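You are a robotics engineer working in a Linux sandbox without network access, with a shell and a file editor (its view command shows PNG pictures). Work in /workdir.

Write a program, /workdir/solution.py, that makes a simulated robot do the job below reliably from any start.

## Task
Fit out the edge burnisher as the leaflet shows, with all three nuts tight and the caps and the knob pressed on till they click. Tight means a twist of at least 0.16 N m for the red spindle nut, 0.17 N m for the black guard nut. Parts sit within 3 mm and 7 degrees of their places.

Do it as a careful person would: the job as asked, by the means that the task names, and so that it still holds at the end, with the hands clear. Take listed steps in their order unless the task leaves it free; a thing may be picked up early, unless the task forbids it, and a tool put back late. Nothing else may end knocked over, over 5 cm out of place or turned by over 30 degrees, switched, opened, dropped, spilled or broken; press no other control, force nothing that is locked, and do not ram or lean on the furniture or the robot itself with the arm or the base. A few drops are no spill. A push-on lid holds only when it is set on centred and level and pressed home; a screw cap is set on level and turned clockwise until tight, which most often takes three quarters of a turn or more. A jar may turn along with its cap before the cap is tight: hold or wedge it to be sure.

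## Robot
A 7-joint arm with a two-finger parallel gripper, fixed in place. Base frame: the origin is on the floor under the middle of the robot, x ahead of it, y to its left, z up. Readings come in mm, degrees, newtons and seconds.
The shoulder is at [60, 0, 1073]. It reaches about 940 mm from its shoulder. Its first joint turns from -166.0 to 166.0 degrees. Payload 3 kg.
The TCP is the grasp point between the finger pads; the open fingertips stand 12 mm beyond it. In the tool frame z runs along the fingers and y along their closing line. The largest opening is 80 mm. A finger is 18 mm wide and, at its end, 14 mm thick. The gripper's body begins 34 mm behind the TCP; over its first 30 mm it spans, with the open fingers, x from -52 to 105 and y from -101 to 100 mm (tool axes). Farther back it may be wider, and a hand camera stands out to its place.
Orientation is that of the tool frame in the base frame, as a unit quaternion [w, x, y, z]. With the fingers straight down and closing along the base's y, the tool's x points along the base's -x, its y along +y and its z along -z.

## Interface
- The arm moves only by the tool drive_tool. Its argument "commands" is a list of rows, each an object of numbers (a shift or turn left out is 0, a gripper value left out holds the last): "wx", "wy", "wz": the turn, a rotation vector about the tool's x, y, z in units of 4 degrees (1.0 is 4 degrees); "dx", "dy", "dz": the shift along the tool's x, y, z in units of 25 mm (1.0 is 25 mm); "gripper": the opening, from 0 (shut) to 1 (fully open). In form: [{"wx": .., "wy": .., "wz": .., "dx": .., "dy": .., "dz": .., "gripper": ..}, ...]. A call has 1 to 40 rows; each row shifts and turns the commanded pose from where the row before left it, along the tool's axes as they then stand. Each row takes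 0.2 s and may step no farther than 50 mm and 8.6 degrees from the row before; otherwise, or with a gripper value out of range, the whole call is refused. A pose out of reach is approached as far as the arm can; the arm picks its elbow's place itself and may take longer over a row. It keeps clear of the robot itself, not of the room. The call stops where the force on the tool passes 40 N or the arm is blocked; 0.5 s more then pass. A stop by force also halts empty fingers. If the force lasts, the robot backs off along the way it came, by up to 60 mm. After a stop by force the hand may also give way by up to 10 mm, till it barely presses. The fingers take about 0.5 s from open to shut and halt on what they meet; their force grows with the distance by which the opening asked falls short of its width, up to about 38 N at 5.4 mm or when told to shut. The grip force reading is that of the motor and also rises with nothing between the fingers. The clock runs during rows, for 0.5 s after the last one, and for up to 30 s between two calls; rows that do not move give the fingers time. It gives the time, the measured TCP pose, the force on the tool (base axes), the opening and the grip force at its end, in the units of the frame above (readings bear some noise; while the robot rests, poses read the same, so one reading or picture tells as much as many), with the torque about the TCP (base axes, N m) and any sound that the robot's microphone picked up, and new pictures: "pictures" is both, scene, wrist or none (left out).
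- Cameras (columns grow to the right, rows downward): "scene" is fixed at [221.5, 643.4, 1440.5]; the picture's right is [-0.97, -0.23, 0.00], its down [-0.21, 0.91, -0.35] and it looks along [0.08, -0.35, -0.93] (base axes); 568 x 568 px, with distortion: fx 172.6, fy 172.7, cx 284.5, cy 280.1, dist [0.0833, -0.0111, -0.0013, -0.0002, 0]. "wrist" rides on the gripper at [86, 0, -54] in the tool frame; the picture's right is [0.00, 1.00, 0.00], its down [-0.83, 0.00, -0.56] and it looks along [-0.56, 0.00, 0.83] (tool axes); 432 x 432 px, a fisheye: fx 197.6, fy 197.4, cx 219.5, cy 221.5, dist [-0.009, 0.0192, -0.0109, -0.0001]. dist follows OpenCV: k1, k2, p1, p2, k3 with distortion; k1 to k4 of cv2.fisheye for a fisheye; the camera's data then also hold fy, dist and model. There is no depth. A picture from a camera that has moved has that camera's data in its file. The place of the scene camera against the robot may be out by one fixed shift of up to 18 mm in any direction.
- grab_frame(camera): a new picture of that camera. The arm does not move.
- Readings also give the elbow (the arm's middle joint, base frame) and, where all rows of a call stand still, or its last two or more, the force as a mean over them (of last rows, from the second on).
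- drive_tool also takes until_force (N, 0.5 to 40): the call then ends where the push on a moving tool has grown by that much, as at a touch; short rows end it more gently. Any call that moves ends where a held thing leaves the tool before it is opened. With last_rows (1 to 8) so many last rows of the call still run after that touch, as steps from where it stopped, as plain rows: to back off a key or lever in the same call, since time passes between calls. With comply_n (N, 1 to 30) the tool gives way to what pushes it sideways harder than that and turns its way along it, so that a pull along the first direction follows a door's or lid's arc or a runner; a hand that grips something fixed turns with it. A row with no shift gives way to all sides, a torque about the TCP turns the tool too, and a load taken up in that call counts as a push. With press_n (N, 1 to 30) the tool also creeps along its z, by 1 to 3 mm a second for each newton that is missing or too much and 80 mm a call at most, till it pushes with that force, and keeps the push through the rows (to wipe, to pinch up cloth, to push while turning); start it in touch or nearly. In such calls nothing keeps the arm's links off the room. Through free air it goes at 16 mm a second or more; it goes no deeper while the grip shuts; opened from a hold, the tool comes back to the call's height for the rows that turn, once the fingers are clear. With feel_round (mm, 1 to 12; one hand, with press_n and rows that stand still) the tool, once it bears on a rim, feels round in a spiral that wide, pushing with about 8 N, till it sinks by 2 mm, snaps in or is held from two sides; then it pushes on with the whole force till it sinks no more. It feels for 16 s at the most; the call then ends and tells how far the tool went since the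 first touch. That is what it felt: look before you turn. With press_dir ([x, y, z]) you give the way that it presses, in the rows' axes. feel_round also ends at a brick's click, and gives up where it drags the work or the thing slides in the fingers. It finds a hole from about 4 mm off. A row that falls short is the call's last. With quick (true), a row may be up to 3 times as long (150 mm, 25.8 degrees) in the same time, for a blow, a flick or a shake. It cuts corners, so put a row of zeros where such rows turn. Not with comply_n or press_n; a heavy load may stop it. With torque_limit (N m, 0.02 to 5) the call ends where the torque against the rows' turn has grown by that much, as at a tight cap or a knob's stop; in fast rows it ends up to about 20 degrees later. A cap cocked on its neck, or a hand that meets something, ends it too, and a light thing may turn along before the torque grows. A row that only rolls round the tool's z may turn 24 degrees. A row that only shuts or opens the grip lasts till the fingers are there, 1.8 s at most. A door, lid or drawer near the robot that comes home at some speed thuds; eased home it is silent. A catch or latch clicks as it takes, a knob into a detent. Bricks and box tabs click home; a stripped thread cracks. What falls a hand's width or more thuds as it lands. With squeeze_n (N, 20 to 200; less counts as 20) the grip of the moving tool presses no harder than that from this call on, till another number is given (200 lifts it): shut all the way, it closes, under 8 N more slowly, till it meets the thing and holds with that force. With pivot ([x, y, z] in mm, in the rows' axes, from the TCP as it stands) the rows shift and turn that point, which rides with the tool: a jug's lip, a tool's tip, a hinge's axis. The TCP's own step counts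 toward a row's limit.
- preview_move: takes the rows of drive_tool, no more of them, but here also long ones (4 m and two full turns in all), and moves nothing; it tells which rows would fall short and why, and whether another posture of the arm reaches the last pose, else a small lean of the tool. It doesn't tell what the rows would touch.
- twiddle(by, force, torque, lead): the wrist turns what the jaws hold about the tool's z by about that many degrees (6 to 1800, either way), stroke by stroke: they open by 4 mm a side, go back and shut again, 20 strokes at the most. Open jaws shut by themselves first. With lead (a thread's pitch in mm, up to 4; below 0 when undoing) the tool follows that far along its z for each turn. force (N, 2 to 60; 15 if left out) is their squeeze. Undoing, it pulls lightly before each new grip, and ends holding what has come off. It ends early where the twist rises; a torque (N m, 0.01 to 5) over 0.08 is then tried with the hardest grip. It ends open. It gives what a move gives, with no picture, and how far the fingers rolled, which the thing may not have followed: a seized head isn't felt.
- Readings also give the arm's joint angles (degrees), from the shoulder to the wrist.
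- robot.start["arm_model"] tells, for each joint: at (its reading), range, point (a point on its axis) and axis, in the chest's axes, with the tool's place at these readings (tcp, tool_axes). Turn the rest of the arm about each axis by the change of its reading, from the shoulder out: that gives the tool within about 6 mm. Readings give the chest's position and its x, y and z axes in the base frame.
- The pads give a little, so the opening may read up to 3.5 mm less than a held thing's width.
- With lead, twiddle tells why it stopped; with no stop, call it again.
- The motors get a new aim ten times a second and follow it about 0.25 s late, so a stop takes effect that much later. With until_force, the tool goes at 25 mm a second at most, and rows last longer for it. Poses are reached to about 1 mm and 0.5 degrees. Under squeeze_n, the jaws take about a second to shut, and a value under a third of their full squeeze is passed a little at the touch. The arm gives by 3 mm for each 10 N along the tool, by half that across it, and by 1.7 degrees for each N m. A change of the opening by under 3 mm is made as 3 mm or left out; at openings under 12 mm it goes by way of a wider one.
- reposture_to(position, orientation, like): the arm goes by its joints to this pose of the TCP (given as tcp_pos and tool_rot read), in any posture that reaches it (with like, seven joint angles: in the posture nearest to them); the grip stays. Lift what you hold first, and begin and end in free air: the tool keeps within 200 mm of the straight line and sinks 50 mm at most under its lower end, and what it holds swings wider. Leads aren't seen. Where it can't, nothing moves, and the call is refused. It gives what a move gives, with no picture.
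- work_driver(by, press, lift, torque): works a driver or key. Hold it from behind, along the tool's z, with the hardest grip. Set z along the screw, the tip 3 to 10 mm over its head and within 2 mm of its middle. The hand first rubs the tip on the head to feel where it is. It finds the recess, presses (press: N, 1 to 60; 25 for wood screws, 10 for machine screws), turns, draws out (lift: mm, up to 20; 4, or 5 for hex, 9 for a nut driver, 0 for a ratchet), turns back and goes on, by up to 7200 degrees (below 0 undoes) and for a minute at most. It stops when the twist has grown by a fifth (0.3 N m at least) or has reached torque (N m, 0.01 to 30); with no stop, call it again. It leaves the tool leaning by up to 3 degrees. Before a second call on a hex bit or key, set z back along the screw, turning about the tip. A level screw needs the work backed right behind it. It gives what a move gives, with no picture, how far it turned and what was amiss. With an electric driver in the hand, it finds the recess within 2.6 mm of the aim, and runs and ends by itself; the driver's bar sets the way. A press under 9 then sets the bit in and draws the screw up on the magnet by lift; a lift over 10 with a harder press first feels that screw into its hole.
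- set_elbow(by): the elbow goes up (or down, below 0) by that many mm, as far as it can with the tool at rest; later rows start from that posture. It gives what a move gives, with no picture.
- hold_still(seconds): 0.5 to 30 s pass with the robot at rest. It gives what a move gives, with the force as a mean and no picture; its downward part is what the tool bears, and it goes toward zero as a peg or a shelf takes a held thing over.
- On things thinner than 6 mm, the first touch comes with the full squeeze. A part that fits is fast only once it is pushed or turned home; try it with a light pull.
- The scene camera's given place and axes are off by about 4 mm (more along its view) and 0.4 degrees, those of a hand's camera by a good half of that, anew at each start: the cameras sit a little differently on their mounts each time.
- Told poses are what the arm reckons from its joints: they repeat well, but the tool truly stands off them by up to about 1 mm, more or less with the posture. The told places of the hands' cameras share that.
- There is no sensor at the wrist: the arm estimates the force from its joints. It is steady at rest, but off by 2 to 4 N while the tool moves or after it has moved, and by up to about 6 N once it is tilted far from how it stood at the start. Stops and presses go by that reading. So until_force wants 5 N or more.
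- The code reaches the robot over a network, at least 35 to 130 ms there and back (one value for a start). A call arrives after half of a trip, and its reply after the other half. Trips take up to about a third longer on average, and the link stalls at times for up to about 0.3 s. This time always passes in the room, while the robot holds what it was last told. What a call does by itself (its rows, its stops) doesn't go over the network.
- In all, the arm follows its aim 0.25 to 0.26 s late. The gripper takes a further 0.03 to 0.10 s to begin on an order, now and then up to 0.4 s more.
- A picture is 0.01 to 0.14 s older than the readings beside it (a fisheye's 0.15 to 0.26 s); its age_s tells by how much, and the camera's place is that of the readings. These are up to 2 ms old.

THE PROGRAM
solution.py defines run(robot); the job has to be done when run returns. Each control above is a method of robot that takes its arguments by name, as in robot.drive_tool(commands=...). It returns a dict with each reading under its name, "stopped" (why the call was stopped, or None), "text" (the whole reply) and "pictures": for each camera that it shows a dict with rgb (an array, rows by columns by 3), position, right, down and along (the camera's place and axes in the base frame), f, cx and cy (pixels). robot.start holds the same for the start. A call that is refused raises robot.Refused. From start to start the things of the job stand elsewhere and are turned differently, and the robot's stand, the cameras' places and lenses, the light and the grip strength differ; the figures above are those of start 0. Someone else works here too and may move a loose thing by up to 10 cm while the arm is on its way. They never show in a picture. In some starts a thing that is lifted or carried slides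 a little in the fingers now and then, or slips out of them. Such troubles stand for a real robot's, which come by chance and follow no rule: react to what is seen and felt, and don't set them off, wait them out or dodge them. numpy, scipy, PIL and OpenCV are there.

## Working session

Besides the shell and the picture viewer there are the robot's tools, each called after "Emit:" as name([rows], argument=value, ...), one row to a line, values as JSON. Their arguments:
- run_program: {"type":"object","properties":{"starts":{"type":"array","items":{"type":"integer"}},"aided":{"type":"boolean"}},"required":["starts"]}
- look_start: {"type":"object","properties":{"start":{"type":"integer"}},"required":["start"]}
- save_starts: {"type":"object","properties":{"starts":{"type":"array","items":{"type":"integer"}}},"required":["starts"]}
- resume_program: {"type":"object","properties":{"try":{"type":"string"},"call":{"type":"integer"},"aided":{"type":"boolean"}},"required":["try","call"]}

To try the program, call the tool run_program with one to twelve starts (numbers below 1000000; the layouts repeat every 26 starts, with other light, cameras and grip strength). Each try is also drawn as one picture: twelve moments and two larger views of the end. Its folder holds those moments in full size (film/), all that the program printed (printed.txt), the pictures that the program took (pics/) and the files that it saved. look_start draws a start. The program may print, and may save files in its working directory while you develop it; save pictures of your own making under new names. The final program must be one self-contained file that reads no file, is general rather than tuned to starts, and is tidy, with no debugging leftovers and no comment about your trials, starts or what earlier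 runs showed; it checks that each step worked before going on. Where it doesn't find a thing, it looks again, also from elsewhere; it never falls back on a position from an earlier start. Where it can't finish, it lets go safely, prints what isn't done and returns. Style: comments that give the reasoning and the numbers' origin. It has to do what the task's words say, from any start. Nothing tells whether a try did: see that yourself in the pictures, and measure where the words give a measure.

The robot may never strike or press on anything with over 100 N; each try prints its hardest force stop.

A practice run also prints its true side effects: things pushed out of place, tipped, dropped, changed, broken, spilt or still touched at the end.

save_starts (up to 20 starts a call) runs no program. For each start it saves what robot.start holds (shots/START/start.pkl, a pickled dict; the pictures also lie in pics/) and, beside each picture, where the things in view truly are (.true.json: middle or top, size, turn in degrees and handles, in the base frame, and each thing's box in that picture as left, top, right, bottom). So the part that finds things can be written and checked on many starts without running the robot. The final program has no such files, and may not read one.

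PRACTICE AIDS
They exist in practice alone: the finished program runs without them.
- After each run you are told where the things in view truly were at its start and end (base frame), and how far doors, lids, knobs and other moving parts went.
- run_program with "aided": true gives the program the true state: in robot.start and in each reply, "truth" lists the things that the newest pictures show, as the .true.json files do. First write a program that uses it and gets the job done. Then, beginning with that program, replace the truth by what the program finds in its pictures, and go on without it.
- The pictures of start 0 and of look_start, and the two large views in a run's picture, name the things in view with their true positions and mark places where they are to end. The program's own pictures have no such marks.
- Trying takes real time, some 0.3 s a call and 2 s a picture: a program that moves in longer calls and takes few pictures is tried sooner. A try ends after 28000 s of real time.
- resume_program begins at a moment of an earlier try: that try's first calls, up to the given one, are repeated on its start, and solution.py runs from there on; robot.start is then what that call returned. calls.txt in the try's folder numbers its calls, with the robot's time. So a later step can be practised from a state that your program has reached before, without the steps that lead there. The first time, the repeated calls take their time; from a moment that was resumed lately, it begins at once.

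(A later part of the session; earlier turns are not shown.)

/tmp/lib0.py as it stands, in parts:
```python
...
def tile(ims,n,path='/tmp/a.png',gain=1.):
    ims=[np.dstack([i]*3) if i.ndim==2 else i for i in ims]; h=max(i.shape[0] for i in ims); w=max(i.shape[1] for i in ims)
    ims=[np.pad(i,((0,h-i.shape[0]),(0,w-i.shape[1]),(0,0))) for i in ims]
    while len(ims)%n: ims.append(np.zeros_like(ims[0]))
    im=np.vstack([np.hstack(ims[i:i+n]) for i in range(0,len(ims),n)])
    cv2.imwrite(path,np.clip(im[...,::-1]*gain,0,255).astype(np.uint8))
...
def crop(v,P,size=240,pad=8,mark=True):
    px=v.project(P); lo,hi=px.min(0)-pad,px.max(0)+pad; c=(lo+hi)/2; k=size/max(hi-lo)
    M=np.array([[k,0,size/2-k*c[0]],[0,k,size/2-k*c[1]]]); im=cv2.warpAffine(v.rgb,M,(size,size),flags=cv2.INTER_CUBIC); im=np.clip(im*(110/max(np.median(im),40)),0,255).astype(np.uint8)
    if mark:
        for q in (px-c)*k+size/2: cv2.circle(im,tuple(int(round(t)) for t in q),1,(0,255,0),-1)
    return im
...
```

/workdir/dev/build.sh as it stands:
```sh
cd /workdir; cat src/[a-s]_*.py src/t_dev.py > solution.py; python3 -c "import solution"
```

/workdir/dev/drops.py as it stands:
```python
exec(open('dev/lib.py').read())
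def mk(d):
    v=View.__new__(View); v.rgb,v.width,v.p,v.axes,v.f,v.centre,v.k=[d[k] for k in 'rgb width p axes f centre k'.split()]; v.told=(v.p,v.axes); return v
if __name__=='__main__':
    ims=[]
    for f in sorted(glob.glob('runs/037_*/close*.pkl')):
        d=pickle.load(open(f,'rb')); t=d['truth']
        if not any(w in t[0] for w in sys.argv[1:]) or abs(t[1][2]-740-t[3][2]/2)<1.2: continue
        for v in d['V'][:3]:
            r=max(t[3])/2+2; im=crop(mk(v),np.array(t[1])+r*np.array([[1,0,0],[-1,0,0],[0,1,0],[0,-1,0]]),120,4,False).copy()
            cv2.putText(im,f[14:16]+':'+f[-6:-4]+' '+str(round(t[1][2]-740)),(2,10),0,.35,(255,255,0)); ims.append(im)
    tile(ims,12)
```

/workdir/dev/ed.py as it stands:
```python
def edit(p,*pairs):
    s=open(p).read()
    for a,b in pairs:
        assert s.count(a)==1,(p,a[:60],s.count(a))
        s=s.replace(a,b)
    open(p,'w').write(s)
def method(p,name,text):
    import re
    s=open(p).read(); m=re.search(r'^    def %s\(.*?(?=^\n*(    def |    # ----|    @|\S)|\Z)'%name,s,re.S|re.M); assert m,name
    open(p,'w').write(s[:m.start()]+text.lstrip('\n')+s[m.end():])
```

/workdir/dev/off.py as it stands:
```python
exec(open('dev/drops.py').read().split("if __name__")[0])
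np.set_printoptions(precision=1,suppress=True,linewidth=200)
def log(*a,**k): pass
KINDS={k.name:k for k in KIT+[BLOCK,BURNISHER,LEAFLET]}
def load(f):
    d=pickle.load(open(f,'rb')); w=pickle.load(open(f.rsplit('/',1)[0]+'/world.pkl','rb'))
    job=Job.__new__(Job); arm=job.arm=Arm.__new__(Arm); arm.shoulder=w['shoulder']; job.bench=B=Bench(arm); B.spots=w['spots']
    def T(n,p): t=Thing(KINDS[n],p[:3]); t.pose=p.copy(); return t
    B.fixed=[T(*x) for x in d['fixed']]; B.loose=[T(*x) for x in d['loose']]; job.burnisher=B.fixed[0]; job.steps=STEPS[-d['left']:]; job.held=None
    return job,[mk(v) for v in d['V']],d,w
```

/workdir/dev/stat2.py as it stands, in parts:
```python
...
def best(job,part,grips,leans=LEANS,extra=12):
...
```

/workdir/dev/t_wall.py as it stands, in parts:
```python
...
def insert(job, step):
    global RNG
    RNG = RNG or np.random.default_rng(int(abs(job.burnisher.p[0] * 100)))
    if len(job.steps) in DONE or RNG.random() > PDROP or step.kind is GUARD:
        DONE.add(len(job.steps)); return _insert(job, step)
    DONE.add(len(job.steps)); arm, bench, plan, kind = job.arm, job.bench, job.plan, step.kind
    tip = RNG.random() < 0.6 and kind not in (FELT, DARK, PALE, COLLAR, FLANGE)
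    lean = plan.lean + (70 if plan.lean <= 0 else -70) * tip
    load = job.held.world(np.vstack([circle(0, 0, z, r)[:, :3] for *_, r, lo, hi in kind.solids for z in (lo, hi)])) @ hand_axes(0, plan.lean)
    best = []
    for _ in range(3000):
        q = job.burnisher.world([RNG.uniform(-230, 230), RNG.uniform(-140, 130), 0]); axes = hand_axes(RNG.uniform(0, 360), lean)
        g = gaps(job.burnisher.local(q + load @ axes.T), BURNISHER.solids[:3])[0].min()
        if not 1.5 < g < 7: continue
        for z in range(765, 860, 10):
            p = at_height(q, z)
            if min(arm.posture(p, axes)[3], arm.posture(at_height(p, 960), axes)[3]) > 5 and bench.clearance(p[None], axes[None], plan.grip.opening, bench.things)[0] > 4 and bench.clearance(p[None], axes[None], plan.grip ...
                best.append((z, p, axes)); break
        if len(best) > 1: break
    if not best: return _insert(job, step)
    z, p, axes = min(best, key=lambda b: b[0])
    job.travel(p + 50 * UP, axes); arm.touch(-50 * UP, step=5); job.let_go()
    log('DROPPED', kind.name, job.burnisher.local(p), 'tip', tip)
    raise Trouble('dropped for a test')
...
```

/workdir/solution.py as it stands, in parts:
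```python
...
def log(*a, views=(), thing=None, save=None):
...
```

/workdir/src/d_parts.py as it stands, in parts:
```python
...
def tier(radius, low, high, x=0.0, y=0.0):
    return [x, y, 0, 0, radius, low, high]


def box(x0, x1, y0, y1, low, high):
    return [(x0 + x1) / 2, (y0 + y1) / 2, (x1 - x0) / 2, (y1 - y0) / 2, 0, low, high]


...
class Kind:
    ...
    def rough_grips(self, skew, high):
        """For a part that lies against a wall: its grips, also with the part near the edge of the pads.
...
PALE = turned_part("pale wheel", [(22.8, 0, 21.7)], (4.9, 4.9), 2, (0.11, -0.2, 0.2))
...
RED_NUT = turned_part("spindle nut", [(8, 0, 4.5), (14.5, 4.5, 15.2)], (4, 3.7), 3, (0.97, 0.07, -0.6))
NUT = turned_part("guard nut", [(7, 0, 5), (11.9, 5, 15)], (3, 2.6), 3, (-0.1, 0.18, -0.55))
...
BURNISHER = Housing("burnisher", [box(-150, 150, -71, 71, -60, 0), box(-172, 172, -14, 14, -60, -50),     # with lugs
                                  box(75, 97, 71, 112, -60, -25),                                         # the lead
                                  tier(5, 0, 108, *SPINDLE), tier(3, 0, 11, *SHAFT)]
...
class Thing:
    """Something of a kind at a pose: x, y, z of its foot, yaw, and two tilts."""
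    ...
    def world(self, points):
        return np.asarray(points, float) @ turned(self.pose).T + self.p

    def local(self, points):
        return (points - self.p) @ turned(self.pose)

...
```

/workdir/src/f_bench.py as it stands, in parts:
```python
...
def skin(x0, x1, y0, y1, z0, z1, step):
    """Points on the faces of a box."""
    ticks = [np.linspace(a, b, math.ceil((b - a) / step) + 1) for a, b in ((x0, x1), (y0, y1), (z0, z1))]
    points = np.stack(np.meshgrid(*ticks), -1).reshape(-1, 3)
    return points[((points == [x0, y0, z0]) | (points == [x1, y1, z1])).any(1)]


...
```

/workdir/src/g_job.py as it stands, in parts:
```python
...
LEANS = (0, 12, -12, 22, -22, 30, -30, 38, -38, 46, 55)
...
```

```bash
cd /workdir; sed -i 's/if min(arm.posture(p, axes)\[3\]/if abs(arm.polar(p, axes)[3] - 45) < 150 and min(arm.posture(p, axes)[3]/' dev/t_wall.py; sh dev/build.sh; cat dev/t_wall.py >> solution.py; cat > dev/tr.sh <<'E'
for d in runs/$1_start*; do echo "--- $d"; grep "DROPPED\|ASIDE\|GAVEUP\|TROUBLE\|passed its limit\|Traceback" $d/log.txt | grep -v "dropped for a test\|0 pass 0" | sed 's/ at \[.*//; s/stopped in row [0-9]*: //' | cut -d' ' -f2- | cut -c1-130 | awk '{k=$0; sub(/^c[0-9]+/,"",k); if (k!=p) print; p=k}'; done
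E
```

```text
(no output)
```

Emit:
run_program(starts=[79,80,81,82,84,86], aided=true)

```text
start 79: the program ran to its end; ended at 4544 s after 2168 calls; force stops 0; side effects: none; picture: runs/047_start79/film.png
truly, at the start (base frame, mm): steel drive collar middle [453.0, 457.0, 745.0], turned -10.0 degrees; white felt wheel middle [387.0, 356.0, 748.0], turned 62.0 degrees; brass wheel spacer middle [414.0, 635.0, 745.0], turned 96.0 degrees; dark wide-groove wheel middle [379.0, 559.0, 751.0], turned -151.0 degrees; pale three-groove wheel middle [429.0, 767.0, 751.0], turned -160.0 degrees; black top flange middle [645.0, 429.0, 744.0], turned 49.0 degrees; grey dust pan middle [528.0, 624.0, 757.0], turned -12.0 degrees; yellow guard middle [733.0, -18.0, 786.0], turned -127.0 degrees; steel guide axle middle [340.0, 274.0, 773.0], turned 93.0 degrees; white guide spool middle [603.0, -161.0, 756.0], turned 15.0 degrees; steel guide axle middle [471.0, -116.0, 773.0], turned -104.0 degrees; white guide spool middle [432.0, 50.0, 756.0], turned -121.0 degrees; brass wax socket middle [626.0, -77.0, 758.0], turned 126.0 degrees; orange wax stick middle [341.0, 77.0, 766.0], turned 45.0 degrees; red spindle nut middle [700.0, 577.0, 747.0], turned 95.0 degrees; black guard nut middle [737.0, 164.0, 747.0], turned -7.0 degrees
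truly, at the end (base frame, mm): white felt wheel middle [553.0, 250.0, 818.0], turned 108.0 degrees; dark wide-groove wheel middle [553.0, 250.0, 847.0], turned 69.0 degrees; pale three-groove wheel middle [553.0, 250.0, 869.0], turned 30.0 degrees; black top flange middle [460.0, 218.0, 744.0], turned -40.0 degrees; grey dust pan middle [506.0, 250.0, 765.0], turned -90.0 degrees; yellow guard middle [604.0, 250.0, 846.0], turned -90.0 degrees; white guide spool middle [506.0, 175.0, 824.0], turned 75.0 degrees; white guide spool middle [506.0, 325.0, 824.0], turned 13.0 degrees; brass wax socket middle [550.0, 374.0, 798.0], turned -180.0 degrees; orange wax stick middle [550.0, 374.0, 810.0], turned 64.0 degrees; red spindle nut middle [553.0, 250.0, 897.0], turned -51.0 degrees; blue axle cap middle [506.0, 325.0, 847.0], turned -14.0 degrees; black guard nut middle [603.0, 318.0, 811.0], turned 19.0 degrees; blue axle cap middle [506.0, 175.0, 847.0], turned -157.0 degrees; black guard nut middle [603.0, 182.0, 811.0], turned -37.0 degrees; grey speed knob middle [550.0, 126.0, 809.0], turned -84.0 degrees

start 80: the program ran to its end; ended at 5946 s after 2764 calls; force stops 1, the hardest at 40 N; side effects: none; picture: runs/047_start80/film.png
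truly, at the start (base frame, mm): steel drive collar middle [345.0, -49.0, 745.0], turned -72.0 degrees; white felt wheel middle [379.0, 338.0, 748.0], turned 145.0 degrees; brass wheel spacer middle [380.0, 28.0, 745.0], turned 26.0 degrees; dark wide-groove wheel middle [340.0, 452.0, 751.0], turned 45.0 degrees; pale three-groove wheel middle [366.0, 582.0, 751.0], turned 147.0 degrees; black top flange middle [613.0, 277.0, 744.0], turned 82.0 degrees; grey dust pan middle [498.0, 423.0, 757.0], turned 153.0 degrees; yellow guard middle [609.0, -163.0, 786.0], turned 52.0 degrees; steel guide axle middle [680.0, 52.0, 773.0], turned -15.0 degrees; white guide spool middle [482.0, -456.0, 756.0], turned 6.0 degrees; steel guide axle middle [304.0, 96.0, 773.0], turned -74.0 degrees; white guide spool middle [540.0, -383.0, 756.0], turned 11.0 degrees; brass wax socket middle [329.0, 169.0, 758.0], turned -31.0 degrees; orange wax stick middle [292.0, -327.0, 766.0], turned 13.0 degrees; red spindle nut middle [385.0, 127.0, 747.0], turned -43.0 degrees; blue axle cap middle [396.0, -102.0, 746.0], turned -82.0 degrees
truly, at the end (base frame, mm): white felt wheel middle [503.0, 100.0, 818.0], turned 115.0 degrees; dark wide-groove wheel middle [503.0, 100.0, 847.0], turned 4.0 degrees; pale three-groove wheel middle [503.0, 100.0, 869.0], turned -24.0 degrees; black top flange middle [503.0, 100.0, 884.0], turned 168.0 degrees; grey dust pan middle [456.0, 99.0, 765.0], turned -90.0 degrees; yellow guard middle [554.0, 99.0, 846.0], turned -90.0 degrees; white guide spool middle [456.0, 25.0, 824.0], turned 96.0 degrees; white guide spool middle [456.0, 175.0, 824.0], turned -16.0 degrees; brass wax socket middle [500.0, 224.0, 798.0], turned -163.0 degrees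; orange wax stick middle [500.0, 224.0, 810.0], turned 154.0 degrees; red spindle nut middle [589.0, 32.0, 747.0], turned -162.0 degrees; blue axle cap middle [456.0, 175.0, 847.0], turned -22.0 degrees; black guard nut middle [553.0, 32.0, 811.0], turned -102.0 degrees; blue axle cap middle [456.0, 25.0, 847.0], turned -2.0 degrees; black guard nut middle [553.0, 168.0, 811.0], turned -17.0 degrees; grey speed knob middle [500.0, -24.0, 809.0], turned 122.0 degrees

start 81: the program ran to its end; ended at 4063 s after 1994 calls; force stops 0; side effects: none; picture: runs/047_start81/film.png
truly, at the start (base frame, mm): steel drive collar middle [779.0, 244.0, 745.0], turned 113.0 degrees; white felt wheel middle [468.0, 534.0, 748.0], turned -145.0 degrees; brass wheel spacer middle [536.0, 183.0, 745.0], turned -119.0 degrees; dark wide-groove wheel middle [523.0, 263.0, 751.0], turned 145.0 degrees; pale three-groove wheel middle [723.0, 569.0, 751.0], turned -154.0 degrees; black top flange middle [528.0, 352.0, 744.0], turned -40.0 degrees; grey dust pan middle [702.0, 400.0, 757.0], turned 96.0 degrees; yellow guard middle [847.0, -294.0, 786.0], turned 107.0 degrees; steel guide axle middle [607.0, -342.0, 773.0], turned -95.0 degrees; white guide spool middle [451.0, 77.0, 756.0], turned 10.0 degrees; steel guide axle middle [757.0, 135.0, 773.0], turned 42.0 degrees; white guide spool middle [489.0, -82.0, 756.0], turned 174.0 degrees; brass wax socket middle [446.0, -297.0, 758.0], turned -11.0 degrees; orange wax stick middle [791.0, 12.0, 766.0], turned -102.0 degrees; red spindle nut middle [549.0, 416.0, 747.0], turned 33.0 degrees; blue axle cap middle [506.0, 42.0, 746.0], turned 152.0 degrees
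truly, at the end (base frame, mm): white felt wheel middle [653.0, 100.0, 818.0], turned -112.0 degrees; dark wide-groove wheel middle [653.0, 100.0, 847.0], turned -108.0 degrees; pale three-groove wheel middle [653.0, 100.0, 869.0], turned 36.0 degrees; black top flange middle [653.0, 100.0, 884.0], turned -132.0 degrees; grey dust pan middle [606.0, 100.0, 765.0], turned -90.0 degrees; yellow guard middle [704.0, 99.0, 846.0], turned -90.0 degrees; white guide spool middle [606.0, 25.0, 824.0], turned 40.0 degrees; white guide spool middle [606.0, 175.0, 824.0], turned 9.0 degrees; brass wax socket middle [650.0, 225.0, 798.0], turned 108.0 degrees; orange wax stick middle [650.0, 225.0, 810.0], turned -14.0 degrees; red spindle nut middle [653.0, 100.0, 897.0], turned -3.0 degrees; blue axle cap middle [606.0, 175.0, 847.0], turned -96.0 degrees; black guard nut middle [703.0, 168.0, 811.0], turned -36.0 degrees; blue axle cap middle [606.0, 25.0, 847.0], turned 137.0 degrees; black guard nut middle [703.0, 32.0, 811.0], turned -74.0 degrees; grey speed knob middle [650.0, -24.0, 809.0], turned 135.0 degrees

start 82: the program ran to its end; ended at 5786 s after 2701 calls; force stops 2, the hardest at 46 N; side effects: none; picture: runs/047_start82/film.png
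truly, at the start (base frame, mm): steel drive collar middle [468.0, 160.0, 745.0], turned -151.0 degrees; white felt wheel middle [460.0, 370.0, 748.0], turned 122.0 degrees; brass wheel spacer middle [515.0, 484.0, 745.0], turned 173.0 degrees; dark wide-groove wheel middle [646.0, 342.0, 751.0], turned 169.0 degrees; pale three-groove wheel middle [560.0, 333.0, 751.0], turned 27.0 degrees; black top flange middle [464.0, -18.0, 744.0], turned 124.0 degrees; grey dust pan middle [736.0, 458.0, 757.0], turned -73.0 degrees; yellow guard middle [756.0, -199.0, 786.0], turned 173.0 degrees; steel guide axle middle [397.0, -357.0, 773.0], turned 135.0 degrees; white guide spool middle [767.0, 86.0, 756.0], turned 48.0 degrees; steel guide axle middle [548.0, -257.0, 773.0], turned 150.0 degrees; white guide spool middle [726.0, -71.0, 756.0], turned 125.0 degrees; brass wax socket middle [419.0, 231.0, 758.0], turned 57.0 degrees; orange wax stick middle [556.0, -385.0, 766.0], turned 43.0 degrees; red spindle nut middle [784.0, 301.0, 747.0], turned 84.0 degrees; black guard nut middle [775.0, -135.0, 747.0], turned -135.0 degrees
truly, at the end (base frame, mm): white felt wheel middle [603.0, 100.0, 818.0], turned -132.0 degrees; dark wide-groove wheel middle [603.0, 100.0, 847.0], turned 168.0 degrees; pale three-groove wheel middle [603.0, 100.0, 869.0], turned -23.0 degrees; black top flange middle [603.0, 100.0, 884.0], turned -176.0 degrees; grey dust pan middle [556.0, 101.0, 765.0], turned -90.0 degrees; yellow guard middle [654.0, 100.0, 846.0], turned -90.0 degrees; white guide spool middle [556.0, 24.0, 824.0], turned -32.0 degrees; white guide spool middle [564.0, 178.0, 816.0], turned -99.0 degrees; brass wax socket middle [600.0, 224.0, 798.0], turned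 39.0 degrees; orange wax stick middle [600.0, 223.0, 810.0], turned -118.0 degrees; red spindle nut middle [603.0, 100.0, 897.0], turned -101.0 degrees; blue axle cap middle [564.0, 178.0, 838.0], turned -39.0 degrees; black guard nut middle [653.0, 168.0, 811.0], turned 168.0 degrees; blue axle cap middle [556.0, 25.0, 847.0], turned -90.0 degrees; black guard nut middle [653.0, 32.0, 811.0], turned -51.0 degrees; grey speed knob middle [600.0, -24.0, 809.0], turned -12.0 degrees

start 84: the program ran to its end; ended at 6651 s after 3065 calls; force stops 0; side effects: none; picture: runs/047_start84/film.png
truly, at the start (base frame, mm): steel drive collar middle [99.0, 670.0, 745.0], turned -86.0 degrees; white felt wheel middle [-29.0, 820.0, 748.0], turned 83.0 degrees; brass wheel spacer middle [226.0, 662.0, 745.0], turned -144.0 degrees; dark wide-groove wheel middle [83.0, 510.0, 751.0], turned -134.0 degrees; pale three-groove wheel middle [267.0, 793.0, 751.0], turned 17.0 degrees; black top flange middle [191.0, 483.0, 744.0], turned -96.0 degrees; grey dust pan middle [173.0, 851.0, 757.0], turned -33.0 degrees; yellow guard middle [474.0, 604.0, 786.0], turned -51.0 degrees; steel guide axle middle [417.0, 265.0, 773.0], turned 79.0 degrees; white guide spool middle [244.0, 411.0, 756.0], turned 24.0 degrees; steel guide axle middle [713.0, 514.0, 773.0], turned -33.0 degrees; white guide spool middle [496.0, 137.0, 756.0], turned -41.0 degrees; brass wax socket middle [401.0, 155.0, 758.0], turned 85.0 degrees; orange wax stick middle [649.0, 357.0, 766.0], turned 174.0 degrees; red spindle nut middle [295.0, 715.0, 747.0], turned 12.0 degrees; blue axle cap middle [579.0, -1.0, 746.0], turned -176.0 degrees
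truly, at the end (base frame, mm): white felt wheel middle [356.0, 497.0, 818.0], turned 123.0 degrees; dark wide-groove wheel middle [356.0, 497.0, 847.0], turned -163.0 degrees; pale three-groove wheel middle [449.0, 538.0, 751.0], turned 144.0 degrees; black top flange middle [356.0, 497.0, 862.0], turned 164.0 degrees; grey dust pan middle [323.0, 464.0, 765.0], turned -45.0 degrees; yellow guard middle [391.0, 533.0, 846.0], turned -45.0 degrees; white guide spool middle [269.0, 517.0, 824.0], turned 10.0 degrees; white guide spool middle [376.0, 411.0, 824.0], turned 27.0 degrees; brass wax socket middle [266.0, 583.0, 798.0], turned 137.0 degrees; orange wax stick middle [265.0, 584.0, 810.0], turned 47.0 degrees; red spindle nut middle [356.0, 497.0, 897.0], turned -12.0 degrees; blue axle cap middle [375.0, 411.0, 847.0], turned -141.0 degrees; black guard nut middle [343.0, 581.0, 811.0], turned 2.0 degrees; blue axle cap middle [269.0, 517.0, 847.0], turned -6.0 degrees; black guard nut middle [439.0, 484.0, 811.0], turned -13.0 degrees; grey speed knob middle [441.0, 407.0, 809.0], turned -123.0 degrees

start 86: the program ran to its end; ended at 4416 s after 2107 calls; force stops 0; side effects: none; picture: runs/047_start86/film.png
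truly, at the start (base frame, mm): steel drive collar middle [56.0, 486.0, 745.0], turned -146.0 degrees; white felt wheel middle [-1.0, 624.0, 748.0], turned 162.0 degrees; brass wheel spacer middle [142.0, 777.0, 745.0], turned 151.0 degrees; dark wide-groove wheel middle [150.0, 633.0, 751.0], turned 65.0 degrees; pale three-groove wheel middle [238.0, 506.0, 751.0], turned -19.0 degrees; black top flange middle [280.0, 335.0, 744.0], turned -138.0 degrees; grey dust pan middle [384.0, 668.0, 757.0], turned 33.0 degrees; yellow guard middle [711.0, -27.0, 786.0], turned -56.0 degrees; steel guide axle middle [346.0, 336.0, 773.0], turned 77.0 degrees; white guide spool middle [615.0, 454.0, 756.0], turned 28.0 degrees; steel guide axle middle [789.0, 264.0, 773.0], turned -135.0 degrees; white guide spool middle [363.0, 253.0, 756.0], turned 38.0 degrees; brass wax socket middle [703.0, 260.0, 758.0], turned -151.0 degrees; orange wax stick middle [607.0, 306.0, 766.0], turned -21.0 degrees; red spindle nut middle [232.0, 404.0, 747.0], turned -149.0 degrees; blue axle cap middle [801.0, 191.0, 746.0], turned 151.0 degrees
truly, at the end (base frame, mm): white felt wheel middle [462.0, 391.0, 818.0], turned -2.0 degrees; dark wide-groove wheel middle [462.0, 391.0, 847.0], turned 47.0 degrees; pale three-groove wheel middle [461.0, 391.0, 869.0], turned -120.0 degrees; black top flange middle [462.0, 391.0, 884.0], turned -34.0 degrees; grey dust pan middle [429.0, 358.0, 765.0], turned -45.0 degrees; yellow guard middle [497.0, 427.0, 846.0], turned -45.0 degrees; white guide spool middle [482.0, 305.0, 824.0], turned 136.0 degrees; white guide spool middle [375.0, 411.0, 824.0], turned -65.0 degrees; brass wax socket middle [372.0, 476.0, 798.0], turned -75.0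 degrees; orange wax stick middle [372.0, 476.0, 810.0], turned 99.0 degrees; red spindle nut middle [462.0, 391.0, 897.0], turned 31.0 degrees; blue axle cap middle [482.0, 305.0, 847.0], turned 121.0 degrees; black guard nut middle [545.0, 378.0, 811.0], turned -21.0 degrees; blue axle cap middle [375.0, 411.0, 847.0], turned 103.0 degrees; grey speed knob middle [547.0, 301.0, 809.0], turned -156.0 degrees; leaflet middle [753.0, 521.0, 873.0], turned -42.0 degrees
```

```bash
cd /workdir; sh dev/tr.sh 047
```

```text
--- runs/047_start79
c66  TROUBLE dust pan: the speed knob has been moved
c142  TROUBLE dust pan: the pan does not go in
c244  DROPPED drive collar [174.1 -44.82 -25] tip False
c290  ASIDE drive collar 0 pass 1 [6.58 -2.39 1.5] lean 12 9.27 [174.85 -45.18 -60]
c391  DROPPED spacer [184.54 -24.11 15] tip True
c429  ASIDE spacer 90 pass 2 [-7 0.25 14.6] lean 0 5.68 [176.31 -20.89 -60]
c517  DROPPED dark wheel [-178.91 -86.66 -25] tip False
c624  DROPPED top flange [28.06 -91.74 -5] tip False
c666  TROUBLE top flange: the hand cannot get at the top flange
c918  GAVEUP top flange the hand cannot get at the top flange
c1127  DROPPED guard nut [-169.4 43.5 25] tip True
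c1386  DROPPED guide axle [180.18 -31.81 45] tip True
c1457  ASIDE guide axle 98 pass 3 [-6.89 4.63 1.5] lean 0 7.55 [210.58 25.64 -60]
c1529  DROPPED guide axle [176.57 18.31 15] tip True
c1573  ASIDE guide axle 98 pass 1 [7 3.41 1.5] lean 12 5.74 [170.77 41.22 -60]
c1670  DROPPED guide spool [99.91 127.93 -25] tip False
c1758  DROPPED guide spool [169.98 32.65 25] tip False
c1818  TROUBLE guide spool: the held thing left the tool
c1977  DROPPED speed knob [-164.52 -85.41 -5] tip False
c2073  DROPPED wax socket [168.21 -71.51 -25] tip False
--- runs/047_start80
c134  DROPPED drive collar [-83.95 94.24 -35] tip False
c260  DROPPED spacer [-171.02 78.95 -15] tip True
c308  ASIDE spacer 90 pass 1 [-7 0.25 1.5] lean 30 6.35 [-165.99 82.01 -60]
c316  TROUBLE spacer: the hand met something over the spacer
c492  DROPPED pale wheel [-177.54 67.81 15] tip False
c581  DROPPED top flange [185.48 23.82 5] tip False
c671  DROPPED spindle nut [50.53 102.28 35] tip True
c758  TROUBLE spindle nut: the hand cannot get at the spindle nut
c1144  GAVEUP spindle nut the hand cannot get at the spindle nut
c1181  DROPPED guard nut [189.19 -17.97 -5] tip False
c1581  TROUBLE guard nut: the guard nut does not stand up
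c1676  DROPPED guard nut [-186.26 -4.18 15] tip False
c1896  DROPPED guide axle [-180.32 -26.24 -5] tip False
c1981  DROPPED guide spool [193.32 37.06 -15] tip True
c2114  DROPPED guide spool [-173.91 -60.54 25] tip True
c2267  STOPPED drive_tool the force on the tool passed its limit at 40 N (the readings are from after the stop); the commanded pos
c2362  DROPPED wax socket [-143.83 91.4 -25] tip False
c2556  TROUBLE wax socket: the wax socket does not stand up
c2666  DROPPED wax stick [-199.26 35.74 -15] tip True
--- runs/047_start81
c144  DROPPED felt wheel [-183.67 41.45 15] tip False
c308  DROPPED top flange [116.87 120.22 5] tip False
c464  DROPPED guard nut [-180.55 26.71 15] tip False
c702  DROPPED guard nut [141.63 -83.26 25] tip True
c899  DROPPED guide axle [122.19 115.1 15] tip True
c964  ASIDE guide axle 98 pass 1 [-7 3.41 1.5] lean 12 12.30 [120.9 114.84 -60]
c1031  DROPPED guide axle [164.82 73.42 15] tip False
c1115  DROPPED guide spool [121.23 -90.12 25] tip True
c1207  TROUBLE guide spool: a pose is out of reach
c1268  DROPPED guide spool [161.64 -70.05 25] tip True
c1408  DROPPED axle cap [170.21 -53.84 25] tip True
c1487  ASIDE axle cap 90 pass 1 [-0 -7 1.5] lean -12 11.61 [204.97 169.26 -60]
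c1597  DROPPED axle cap [-134.65 82.18 15] tip False
c1639  ASIDE axle cap 0 pass 1 [-4.5 5.36 2.5] lean 12 8.29 [-151.31 80.43 -60]
c1716  DROPPED speed knob [192.06 6.53 -15] tip False
c1814  DROPPED wax socket [-185.91 -82.72 -15] tip True
c1926  DROPPED wax stick [164.97 75.36 -5] tip False
--- runs/047_start82
c95  TROUBLE dust pan: the pan does not go in
c226  DROPPED felt wheel [-158.51 102.88 -35] tip False
c364  DROPPED pale wheel [176.16 -58.51 -35] tip False
c481  DROPPED spindle nut [76.86 129.87 -5] tip False
c587  TROUBLE guard nut: the held thing left the tool
c782  DROPPED guard nut [194.21 -16.66 25] tip True
c824  ASIDE guard nut 45 pass 10 [5.36 3.29 13.25] lean 30 8.34 [182.9 -11.49 -60]
c834  TROUBLE guard nut: the fingers did not close on the guard nut
c874  ASIDE guard nut 0 pass 1 [6.89 -1.22 3] lean 0 6.10 [174.65 -22.18 -60]
c888  TROUBLE guard nut: the held thing left the tool
c1080  DROPPED guide axle [89.47 96.41 25] tip True
c1159  TROUBLE guide axle: the hand cannot get at the guide axle
c1455  GAVEUP guide axle the hand cannot get at the guide axle
c1471  TROUBLE guide spool: the held thing left the tool
c1625  TROUBLE guide spool: the guide spool is not seen on its seat
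c1665  TROUBLE guide spool: the hand cannot get at the guide spool
c1705  ASIDE guide spool 90 pass 8 [3.5 16.97 9.8] lean 0 6.46 [97.91 98.57 -60]
c1715  TROUBLE guide spool: the fingers did not close on the guide spool
c1753  TROUBLE guide spool: the hand cannot get at the guide spool
c1921  ASIDE guide spool 90 pass 8 [3.5 16.97 9.8] lean 0 6.55 [97.82 100.07 -60]
c1931  TROUBLE guide spool: the fingers did not close on the guide spool
c1931  GAVEUP guide spool the fingers did not close on the guide spool
c1984  DROPPED axle cap [163.6 -74.2 35] tip True
c2162  TROUBLE axle cap: the axle cap does not stand up
c2246  TROUBLE axle cap: the axle cap does not click
c2291  STOPPED drive_tool the force on the tool passed its limit at 40 N (the readings are from after the stop); the commanded pos
c2291  TROUBLE axle cap: the force on the tool passed its limit at 40 N (the readings are from after the stop)
c2338  STOPPED drive_tool the force on the tool passed its limit at 46 N (the readings are from after the stop); the commanded pos
c2338  TROUBLE axle cap: the force on the tool passed its limit at 46 N (the readings are from after the stop)
c2388  TROUBLE axle cap: the axle cap does not click
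c2487  GAVEUP axle cap the axle cap does not click
c2543  DROPPED wax socket [-185.92 25.15 -25] tip False
c2631  DROPPED wax stick [-163.17 72.41 15] tip False
--- runs/047_start84
c201  DROPPED spacer [194.77 5.4 35] tip True
c368  DROPPED pale wheel [37.4 97.37 15] tip False
c408  TROUBLE pale wheel: the hand cannot get at the pale wheel
c654  GAVEUP pale wheel the hand cannot get at the pale wheel
c678  TROUBLE top flange: the top flange is not seen on its seat
c1125  GAVEUP top flange the top flange is not seen on its seat
c1193  TROUBLE guard nut: the held thing left the tool
c1246  ASIDE guard nut 0 pass 1 [6.58 2.39 3] lean 12 8.31 [168.76 46.98 -60]
c1419  DROPPED guard nut [172.31 -29.38 25] tip True
c1465  ASIDE guard nut 0 pass 1 [6.89 -1.22 3] lean 0 5.51 [174.66 -26.5 -60]
c1633  TROUBLE guide axle: the held thing left the tool
c1747  DROPPED guide axle [225.34 6.09 15] tip True
c1793  ASIDE guide axle 98 pass 0 [0 20.25 1.5] lean 30 11.42 [215.13 34.49 -60]
c1825  TROUBLE guide axle: the held thing left the tool
c1951  ASIDE guide axle 98 pass 0 [0 3.41 1.5] lean 0 18.50 [315.29 -50.12 -60]
c2059  DROPPED guide spool [-126.47 90.25 15] tip False
c2099  ASIDE guide spool 90 pass 1 [7 0.8 1.5] lean 12 9.42 [-111.09 152.69 -60]
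c2123  TROUBLE guide spool: there is no room to stand the guide spool up
c2242  TROUBLE axle cap: the held thing left the tool
c2621  TROUBLE axle cap: the hand met something over the axle cap
c2747  DROPPED axle cap [150.16 -82.09 15] tip False
c2888  DROPPED wax socket [211.6 11.47 15] tip True
c3001  DROPPED wax stick [162.85 -25.92 15] tip False
--- runs/047_start86
c149  DROPPED felt wheel [-91.83 -101.38 15] tip False
c231  DROPPED spacer [112.74 111.66 5] tip False
c269  ASIDE spacer 0 pass 1 [0 0 1.5] lean 22 6.33 [111.7 114.66 -60]
c339  DROPPED dark wheel [-177.57 -76.84 -25] tip False
c419  DROPPED pale wheel [45.72 113.73 -25] tip False
c518  DROPPED top flange [184.8 26.06 15] tip False
c615  DROPPED spindle nut [-23.66 92.89 35] tip True
c735  DROPPED guard nut [60.98 109.42 -5] tip False
c919  TROUBLE guard nut: the hand cannot get at the guard nut
c1209  GAVEUP guard nut the hand cannot get at the guard nut
c1228  DROPPED guide axle [-90.61 81.75 45] tip False
c1276  ASIDE guide axle 0 pass 1 [0 7 38] lean 0 8.35 [-90.38 80.75 -60]
c1368  DROPPED guide spool [203.07 -3.95 5] tip True
c1436  ASIDE guide spool 90 pass 6 [6.58 3.2 15.8] lean 0 6.37 [178.23 -21.84 -60]
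c1462  TROUBLE guide spool: there is no room to stand the guide spool up
c1561  DROPPED guide spool [-148.09 -91.01 25] tip True
c1667  DROPPED axle cap [-168.29 -59.54 15] tip True
c1876  DROPPED wax socket [130.82 121.22 15] tip True
c1924  ASIDE wax socket 90 pass 1 [-7 1.33 1.5] lean 0 6.87 [126.48 117.26 -60]
c2012  DROPPED wax stick [-219.47 20.86 -15] tip True
```

```bash
cd /workdir; grep -B9 -A1 "pan does not go in" runs/047_start79/log.txt runs/047_start82/log.txt runs/044_start69/log.txt | grep -v NEW | cut -d- -f2- | cut -c1-170; grep -B6 -A4 "c2267  STOPPED" runs/047_start80/log.txt | cut -c1-200; grep -B4 -A3 "passed its limit" runs/044_start61/log.txt runs/044_start70/log.txt | cut -d- -f2- | cut -c1-200
```

```text
239 c119  resurvey 
257 c122 p004 look dust pan share 0.67 colour 0.11 moved [0.45 -1.13 0 -0.51 0 0] ERR [-0.3 -1.7 0]
261 c126 p005 near 0.72 0.63 ERR [-0.3 -1.7 0]
265 c128  reading 3 [((0.54), 69, 0, 0), ((0.5), 33, 2, 180), ((0.09), -20, 1, 5)]
270 c129 p006 grip 0.49 z 740.18 w 23.50 lean 0 score 18.50 16.72 ERR [-0.2 -0.9 0.2]
276 c133 p007 check 0.16  moved [0.05 -0 0.04 -0 0 0.08] w 23.50 ERR [-0 -0.3 3.6]
276 c133  deck [0 0 0] 0.00
286 c141  slid True [0.81 -122.28 -52.05] F [-1.6 1.1 -2.2]
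0.13 0.1] [35.9 18.5 1.5 152.8 -2.7 8.8 40]
287 c142  == dust pan
-
153 c78 p003 look dust pan share 0.72 colour 0.49 moved [0.39 -0.06 0 0.07 0 0] ERR [-0.4 -1 0]
158 c82 p004 near 0.67 0.69 ERR [-0.4 -1 0]
161 c84  reading 3 [((0.64), 84, 0, 0), ((0.56), 36, 2, 180), ((0.21), -19, 2, 0)]
167 c85 p005 grip 0.73 z 738.80 w 23.40 lean 0 score 17.60 16.11 ERR [0.3 -0.6 -1.2]
174 c89 p006 check 0.09  moved [0.09 -0 0.15 0 -0 0.15] w 23.40 ERR [-0.2 -1.3 -0]
174 c89  deck [0 0 0] 0.00
180 c94  slid True [-0.08 -119.47 -51.34] F [0.3 -0.9 0.2]
0.09 -0] [21.3 16.6 -3.9 156.9 9.5 6.8 8.2]
181 c95  == dust pan
-
304 c154  resurvey 
329 c157 p010 look dust pan share 0.80 colour 0.16 moved [-0.31 0.31 0 -0.14 0 0] ERR [-0.1 0.5 0]
334 c161 p011 near 0.72 0.65 ERR [-0.1 0.5 0]
337 c163  reading 3 [((0.73), 97, 0, 0), ((0.54), 22, 2, 180), ((0.16), -21, 1, 0)]
343 c164 p012 grip 0.75 z 740.12 w 23.50 lean 0 score 18.50 17.57 ERR [-0 0.6 0.1]
349 c168 p013 check 0.00  moved [0.12 -0 0.19 0 -0 0.23] w 23.50 ERR [-0.3 0.1 2.4]
349 c168  deck [0 0 0] 0.00
354 c172  slid True [-0.32 -121.44 -52.04] F [-2.5 -1.8 -1.4]
0.23] [45.8 21.1 -1.4 147.2 1.6 11.5 -2.1]
355 c173  == dust pan
-
478 c230 p014 closer 0.53 ERR [-0.4 0.3 0]
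478 c230  resurvey 
499 c233 p015 look dust pan share 0.70 colour 0.20 moved [-0.03 0.21 0 0.15 0 0] ERR [-0.4 0.5 0]
504 c237 p016 near 0.71 0.83 ERR [-0.4 0.5 0]
507 c239  reading 3 [((0.63), 83, 0, 0), ((0.5), 25, 2, 180), ((0.14), -18, 1, 0)]
513 c240 p017 grip 0.64 z 740.12 w 23.50 lean 0 score 18.50 17.57 ERR [-0.3 0.5 0.1]
522 c246 p018 check 0.10  moved [-0.04 0 -0.11 -0 0 -0.06] w 23.50 ERR [-0.3 0.3 5.2]
522 c246  deck [0 0 0] 0.00
524 c248  slid True [0.29 -120.98 -50.89] F [-1.5 -0.3 -0.1]
0.2] [44.8 20.9 -0.6 147.3 0.7 11.6 -1.5]
525 c249  == dust pan
5003 c2238 p194 near 0.48 0.85 ERR [-106.3 124.7 0.6]
5008 c2241 p195 grip 0.49 z 740.73 w 14.60 lean 22 score 14.39 9.17 ERR [-106.1 125 1.3]
5014 c2245 p196 check 0.38  moved [0.19 0.22 0.05 0 -0.01 0.04] w 14.60 ERR [59.4 126.6 120.5]
5014 c2245  deck [0.08 0.14 0.02] 0.03
5022 c2252  aim [0.08 0.77 50.36]
5024 c2253  down True [-0.02 0.87 42.66] F [1.4 -0.9 1.4]
5041 c2267  STOPPED drive_tool stopped in row 4: the force on the tool passed its limit at 40 N (the readings are from after the stop); the commanded pose is now the measured one
5041 c2267  heard: snap
5043 c2267  press 15 lean 22 z -1.88 ['heard: snap'] F [0.8 0.1 2]
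5045 c2270 p197 height 0.00 0.48 0.76 ERR [61 126.9 101.1]
5045 c2270  == axle cap
1540 c722 p080 check 0.19  moved [0.19 -0.04 0.34 0 0.05 0.14] w 25.40 ERR [1.4 -1.3 0.9]
1540 c722  deck [0.1 0.49 0.44] 0.02
1548 c729  aim [-0.01 0.31 51.18]
1553 c730  down True [0.91 -0.47 8.18] F [1.6 -1.2 0.2]
runs/044_start61/log.txt:1553 c731  STOPPED drive_tool stopped in row 1: the force on the tool passed its limit at 40 N (the readings are from after the stop); the commanded pose is now the measured o
1555 c733 p081 height 0.00 0.50 0.25 ERR [-0.8 -0.2 0.5]
1555 c733  == guide spool
1562 c736 p082 look guide spool share 0.75 colour 0.21 moved [-2.38 -0.59 0 0 0 0] ERR [-1.8 -0.9 -0.1]
-
678 c340 p038 check 0.41  moved [0.04 0.28 0.09 0 -0.03 -0.03] w 54.00 ERR [-0.5 -1.1 0.5]
678 c340  deck [-0.29 -0.08 -0.04] 0.04
687 c347  aim [0.26 0.13 111.64]
689 c348  down True [0.19 0.34 107.14] F [-0.9 -0.3 -0.3]
runs/044_start70/log.txt:689 c349  STOPPED drive_tool stopped in row 10: the force on the tool passed its limit at 40 N (the readings are from after the stop); the commanded pose is now the measured o
1.1, 1.5] | mean force: [-0.66, -0.74, 1.38] | wrist_torque: [-0.02, -0.02, -0.07] | gripper_width: 54.0 | grasp_force: 40.0 | the tool went since the first touch: [-1.2, -1.4, -47.5] | stops so far: 
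693 c349  felt [0.36 -2.08 59.34]
694 c350  down False [0.39 -2.08 59.34] F [0 -1.4 1.4]
696 c353 p039 height 0.00 0.52 0.54 ERR [0.4 0.9 -0.5]
```

```bash
cd /workdir; for x in "80 c75" "82 c115" "84 c40" "86 c91"; do set -- $x; grep " $2. p.*closer" runs/047_start$1/log.txt | head -1; grep -B4 "cannot get at" runs/047_start$1/log.txt | grep " new " | head -1; done; cat > /tmp/v.py <<'E'
exec(open('dev/off.py').read())
ims=[]
for s,f in ((80,'s0[78]'),(82,'s1[12]'),(84,'s04'),(86,'s09')):
    job,V,d,w=load(sorted(glob.glob(f'runs/047_start{s}/{f}*.pkl'))[-1]); b=job.burnisher
    P=b.world(skin(75,97,71,112,-60,-25,50)); Q=b.world([[20,71,-60],[130,150,-60]])
    for v in (V[3],V[4],V[5]):
        im=crop(v,np.vstack([P,Q]),300,6,True); ims.append(im)
tile(ims,3)
E
dev/py /tmp/v.py
```

```text
1582 c750 p075 closer 0.39 ERR [-0.1 -0.4 0.6]
2562 c1195  new guide axle 0 True [696.09 73.42 740 -90.07 0 0]
773 c408 p047 closer 0.37 ERR [1 -0.1 -0.1]
750 c402  new pale wheel 0 True [449.77 537.97 740 -44.99 0 0]
2004 c957  new guard nut 0 True [580.06 423.56 740 -44.95 0 0]
```

View /tmp/a.png

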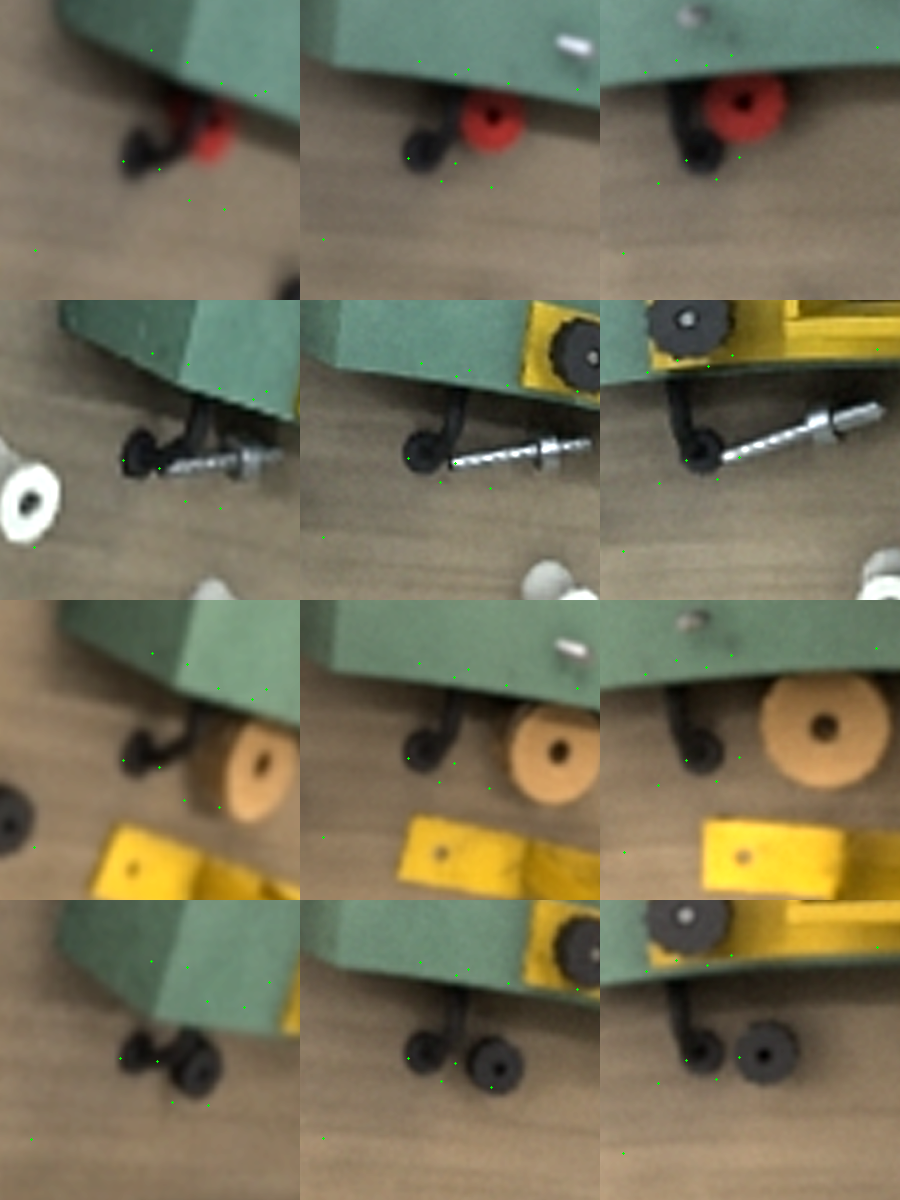

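```bash
cd /workdir; python3 - <<'E'
exec(open('/workdir/dev/ed.py').read())
edit('/workdir/src/d_parts.py',("box(75, 97, 71, 112, -60, -25),                                         # the lead","box(83, 94, 71, 108, -60, -39), tier(9, -60, -59.9, 90, 106),           # the lead"))
E
cat > /tmp/t.py <<'E'
exec(open('dev/stat2.py').read().split("if __name__")[0])
for s,f,k,p in ((80,'s0[78]',RED_NUT,(589,32)),(84,'s04',PALE,(449.5,538)),(86,'s09',NUT,(580,423.5))):
    job,V,d,w=load(sorted(glob.glob(f'runs/047_start{s}/{f}*.pkl'))[-1]); B=job.bench
    part=Thing(k,[*p,740],job.burnisher.yaw); B.loose=[]
    print(s,job.burnisher.local(part.p),[best(job,part,k.rough_grips(0,high),LEANS,8) for high in (0,1)])
E
dev/py /tmp/t.py; grep -B32 "c1581  TROUBLE" runs/047_start80/log.txt | grep "stand\|closer\|reading\|grip\| new" | cut -c1-150; grep -B32 "c2556  TROUBLE" runs/047_start80/log.txt | grep "stand\|closer\|reading\|grip\| new" | cut -c1-150;  grep -B8 "no room to stand" runs/047_start84/log.txt runs/047_start86/log.txt | cut -d- -f2- | cut -c1-150
```

```text
80 [ 67.7  87.8 -60. ] [(-3.2, 46, 90), (-3.2, 46, 90)]
84 [ 37.5  96.8 -60. ] [(3.7, 22, 100), (5.6, 22, 110)]
86 [ 61.5 108.5 -60. ] [(1.7, 22, 110), (1.7, 22, 110)]
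3282 c1411 p113 closer 0.49
3304 c1423 p116 grip 0.42 z 739.73 w 24.10 lean -26 score 18.50 18.50 ERR [93.1 -241.9 -59.3]
3317 c1429  stand -26 [0 19] False 0.14 w 24.10
3338 c1441  reading 2 [((0.49), 0, 3, 0), ((0.33), 0, 1, 163), ((0.32), 0, 1, 7)]
3338 c1441 p117 closer 0.49 ERR [89.9 -328.4 -63.5]
3361 c1453 p120 grip 0.41 z 739.71 w 23.40 lean -30 score 18.50 16.94 ERR [89.8 -329.1 -63.8]
3378 c1459  stand -30 [-120 52.83] False 0.14 w 23.40
3395 c1467  reading 2 [((0.55), 1, 1, 185), ((0.53), 1, 1, 25), ((0.52), 1, 1, 186)]
3395 c1467 p121 closer 0.55
3416 c1479 p124 grip 0.38 z 739.87 w 24.10 lean -26 score 18.50 18.50 ERR [92.8 -221.9 -59.1]
3429 c1485  stand -26 [0 19] False -0.04 w 24.10
3451 c1497  reading 2 [((0.49), 0, 3, 0), ((0.31), 0, 0, 0), ((0.31), 0, 1, 182)]
3451 c1497 p125 closer 0.49
3473 c1509 p128 grip 0.41 z 739.53 w 23.40 lean -30 score 15.02 18.50 ERR [94.2 -132.5 -64]
3488 c1515  stand -30 [-80 52.83] False 0.05 w 23.40
3511 c1527  reading 2 [((0.19), 0, 1, 325), ((0.16), 0, 1, 132), ((0.11), 0, 1, -23)]
3511 c1527 p129 closer 0.19
3562 c1561  new guard nut 45 False [599.87 -201.35 740 507.94 0 0]
3562 c1561  new wax socket 0 True [328.82 173.18 740 269.94 0 0]
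3599 c1571  reading 2 [((0.38), 0, 1, 7), ((0.37), 0, 1, 7), ((0.34), 0, 1, 354)]
3599 c1571 p130 closer 0.38
3622 c1581  reading 2 [((0.4), 0, 0, 0), ((0.32), 0, 1, 279), ((0.32), 0, 1, 199)]
3622 c1581 p131 closer 0.40 ERR [-0 -0.4 0]
3622 c1581  TROUBLE guard nut: the guard nut does not stand up at [298.89 237.44 810.09] [-65.04 -0.08] [39.4 4 4.8 166.5 -3.1 9.5 112.2]
5308 c2430 p214 closer 0.28 ERR [1.8 1.8 -0.2]
5325 c2442 p217 grip 0.27 z 739.84 w 27.20 lean -26 score 11.15 18.50 ERR [0.7 -0.7 -0.4]
5340 c2448  stand -26 [-250 64] True 4.50 w 27.20
5357 c2456  reading 2 [((0.33), 0, 2, 0), ((0.3), 0, 1, 287), ((0.29), 0, 1, 287)]
5357 c2456 p218 closer 0.33 ERR [0.9 -0.6 0]
5382 c2468  grip 0.48 z 738.52 w 27.20 lean -40 score 18.50 18.50
5395 c2474  stand -40 [-240 50] False -0.12 w 27.20
5413 c2482  reading 2 [((0.26), 0, 1, -1), ((0.24), 0, 1, 180), ((0.17), 0, 1, 193)]
5413 c2482 p221 closer 0.26 ERR [0.2 0.4 -0.2]
5438 c2492 p224 grip 0.26 z 739.60 w 27.00 lean 0 score 15.95 18.50 ERR [0.4 0.3 -0.6]
5472 c2510 p227 grip 0.46 z 740.41 w 27.20 lean -26 score 18.50 18.50 ERR [-0.1 -0.2 0.2]
5487 c2516  stand -26 [-260 64] True 3.90 w 27.20
5509 c2528  reading 2 [((0.38), 0, 1, 239), ((0.38), 0, 0, 0), ((0.31), 0, 1, 71)]
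5509 c2528 p228 closer 0.38 ERR [5.6 -4.2 -4.2]
5527 c2538 p231 grip 0.19 z 739.59 w 26.80 lean 46 score 18.50 18.50 ERR [4.9 -1.6 -4.6]
5542 c2544  stand 46 [-240 -37.75] False 0.03 w 26.80
5565 c2556  reading 2 [((0.25), 0, 1, -1), ((0.13), 0, 1, 13), ((0.12), 0, 1, 347)]
5565 c2556 p232 closer 0.25 ERR [-0.6 1.9 -0.2]
5565 c2556  TROUBLE wax socket: the wax socket does not stand up at [496.87 460.37 810.03] [-239.86 0.02] [44 36.4 2.6 107.4 -2.8 36.3 -72]
4788 c2099  ASIDE guide spool 90 pass 1 [7 0.8 1.5] lean 12 9.42 [-111.09 152.69 -60]
4803 c2102 p182 look guide spool share 0.67 colour 0.74 moved [0.67 0.14 0 -0.19 0 0] ERR [-0.4 0.7 0.8]
4808 c2106 p183 near 0.65 0.94 ERR [-0.4 0.7 0.8]
4814 c2109 p184 grip 0.60 z 741.00 w 32.00 lean 12 score 9.42 18.50 ERR [-0.6 0.5 1.8]
4815 c2111  NEW white guide spool [142 652 853] [26 25 32] tcp [383 676 781]
4826 c2113  set True [142.54 651.88 740.99]
4845 c2123  reading 2 [((0.53), 1, 1, 179), ((0.53), 1, 1, 0), ((0.29), 0, 1, 9)]
4845 c2123 p185 closer 0.53 ERR [0.7 1.5 0.8]
108.13 -0] [79.1 50.6 3.4 81.1 -3.6 48.4 -168.1]
-
3179 c1436  ASIDE guide spool 90 pass 6 [6.58 3.2 15.8] lean 0 6.37 [178.23 -21.84 -60]
3205 c1439 p127 look guide spool share 0.52 colour 1.13 moved [-0.18 0.76 0 0.06 0 0] ERR [-1.7 0.6 0.8]
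3210 c1443 p128 near 0.41 1.15 ERR [-1.7 0.6 0.8]
3215 c1446 p129 grip 0.44 z 739.72 w 31.60 lean 0 score 6.37 18.50 ERR [-0.7 1.3 -0.5]
3216 c1448  NEW white guide spool [605 78 837] [26 25 32] tcp [572 242 793]
3225 c1450  set True [602.14 79.34 739.63]
3245 c1462  reading 2 [((0.5), 0, 1, 2), ((0.5), 0, 1, 182), ((0.32), 0, 1, 190)]
3245 c1462 p130 closer 0.50 ERR [-0.7 0.3 0.8]
164.26 -0.06] [7.6 34.2 1.6 111.6 -1.5 34.5 -185.7]
```

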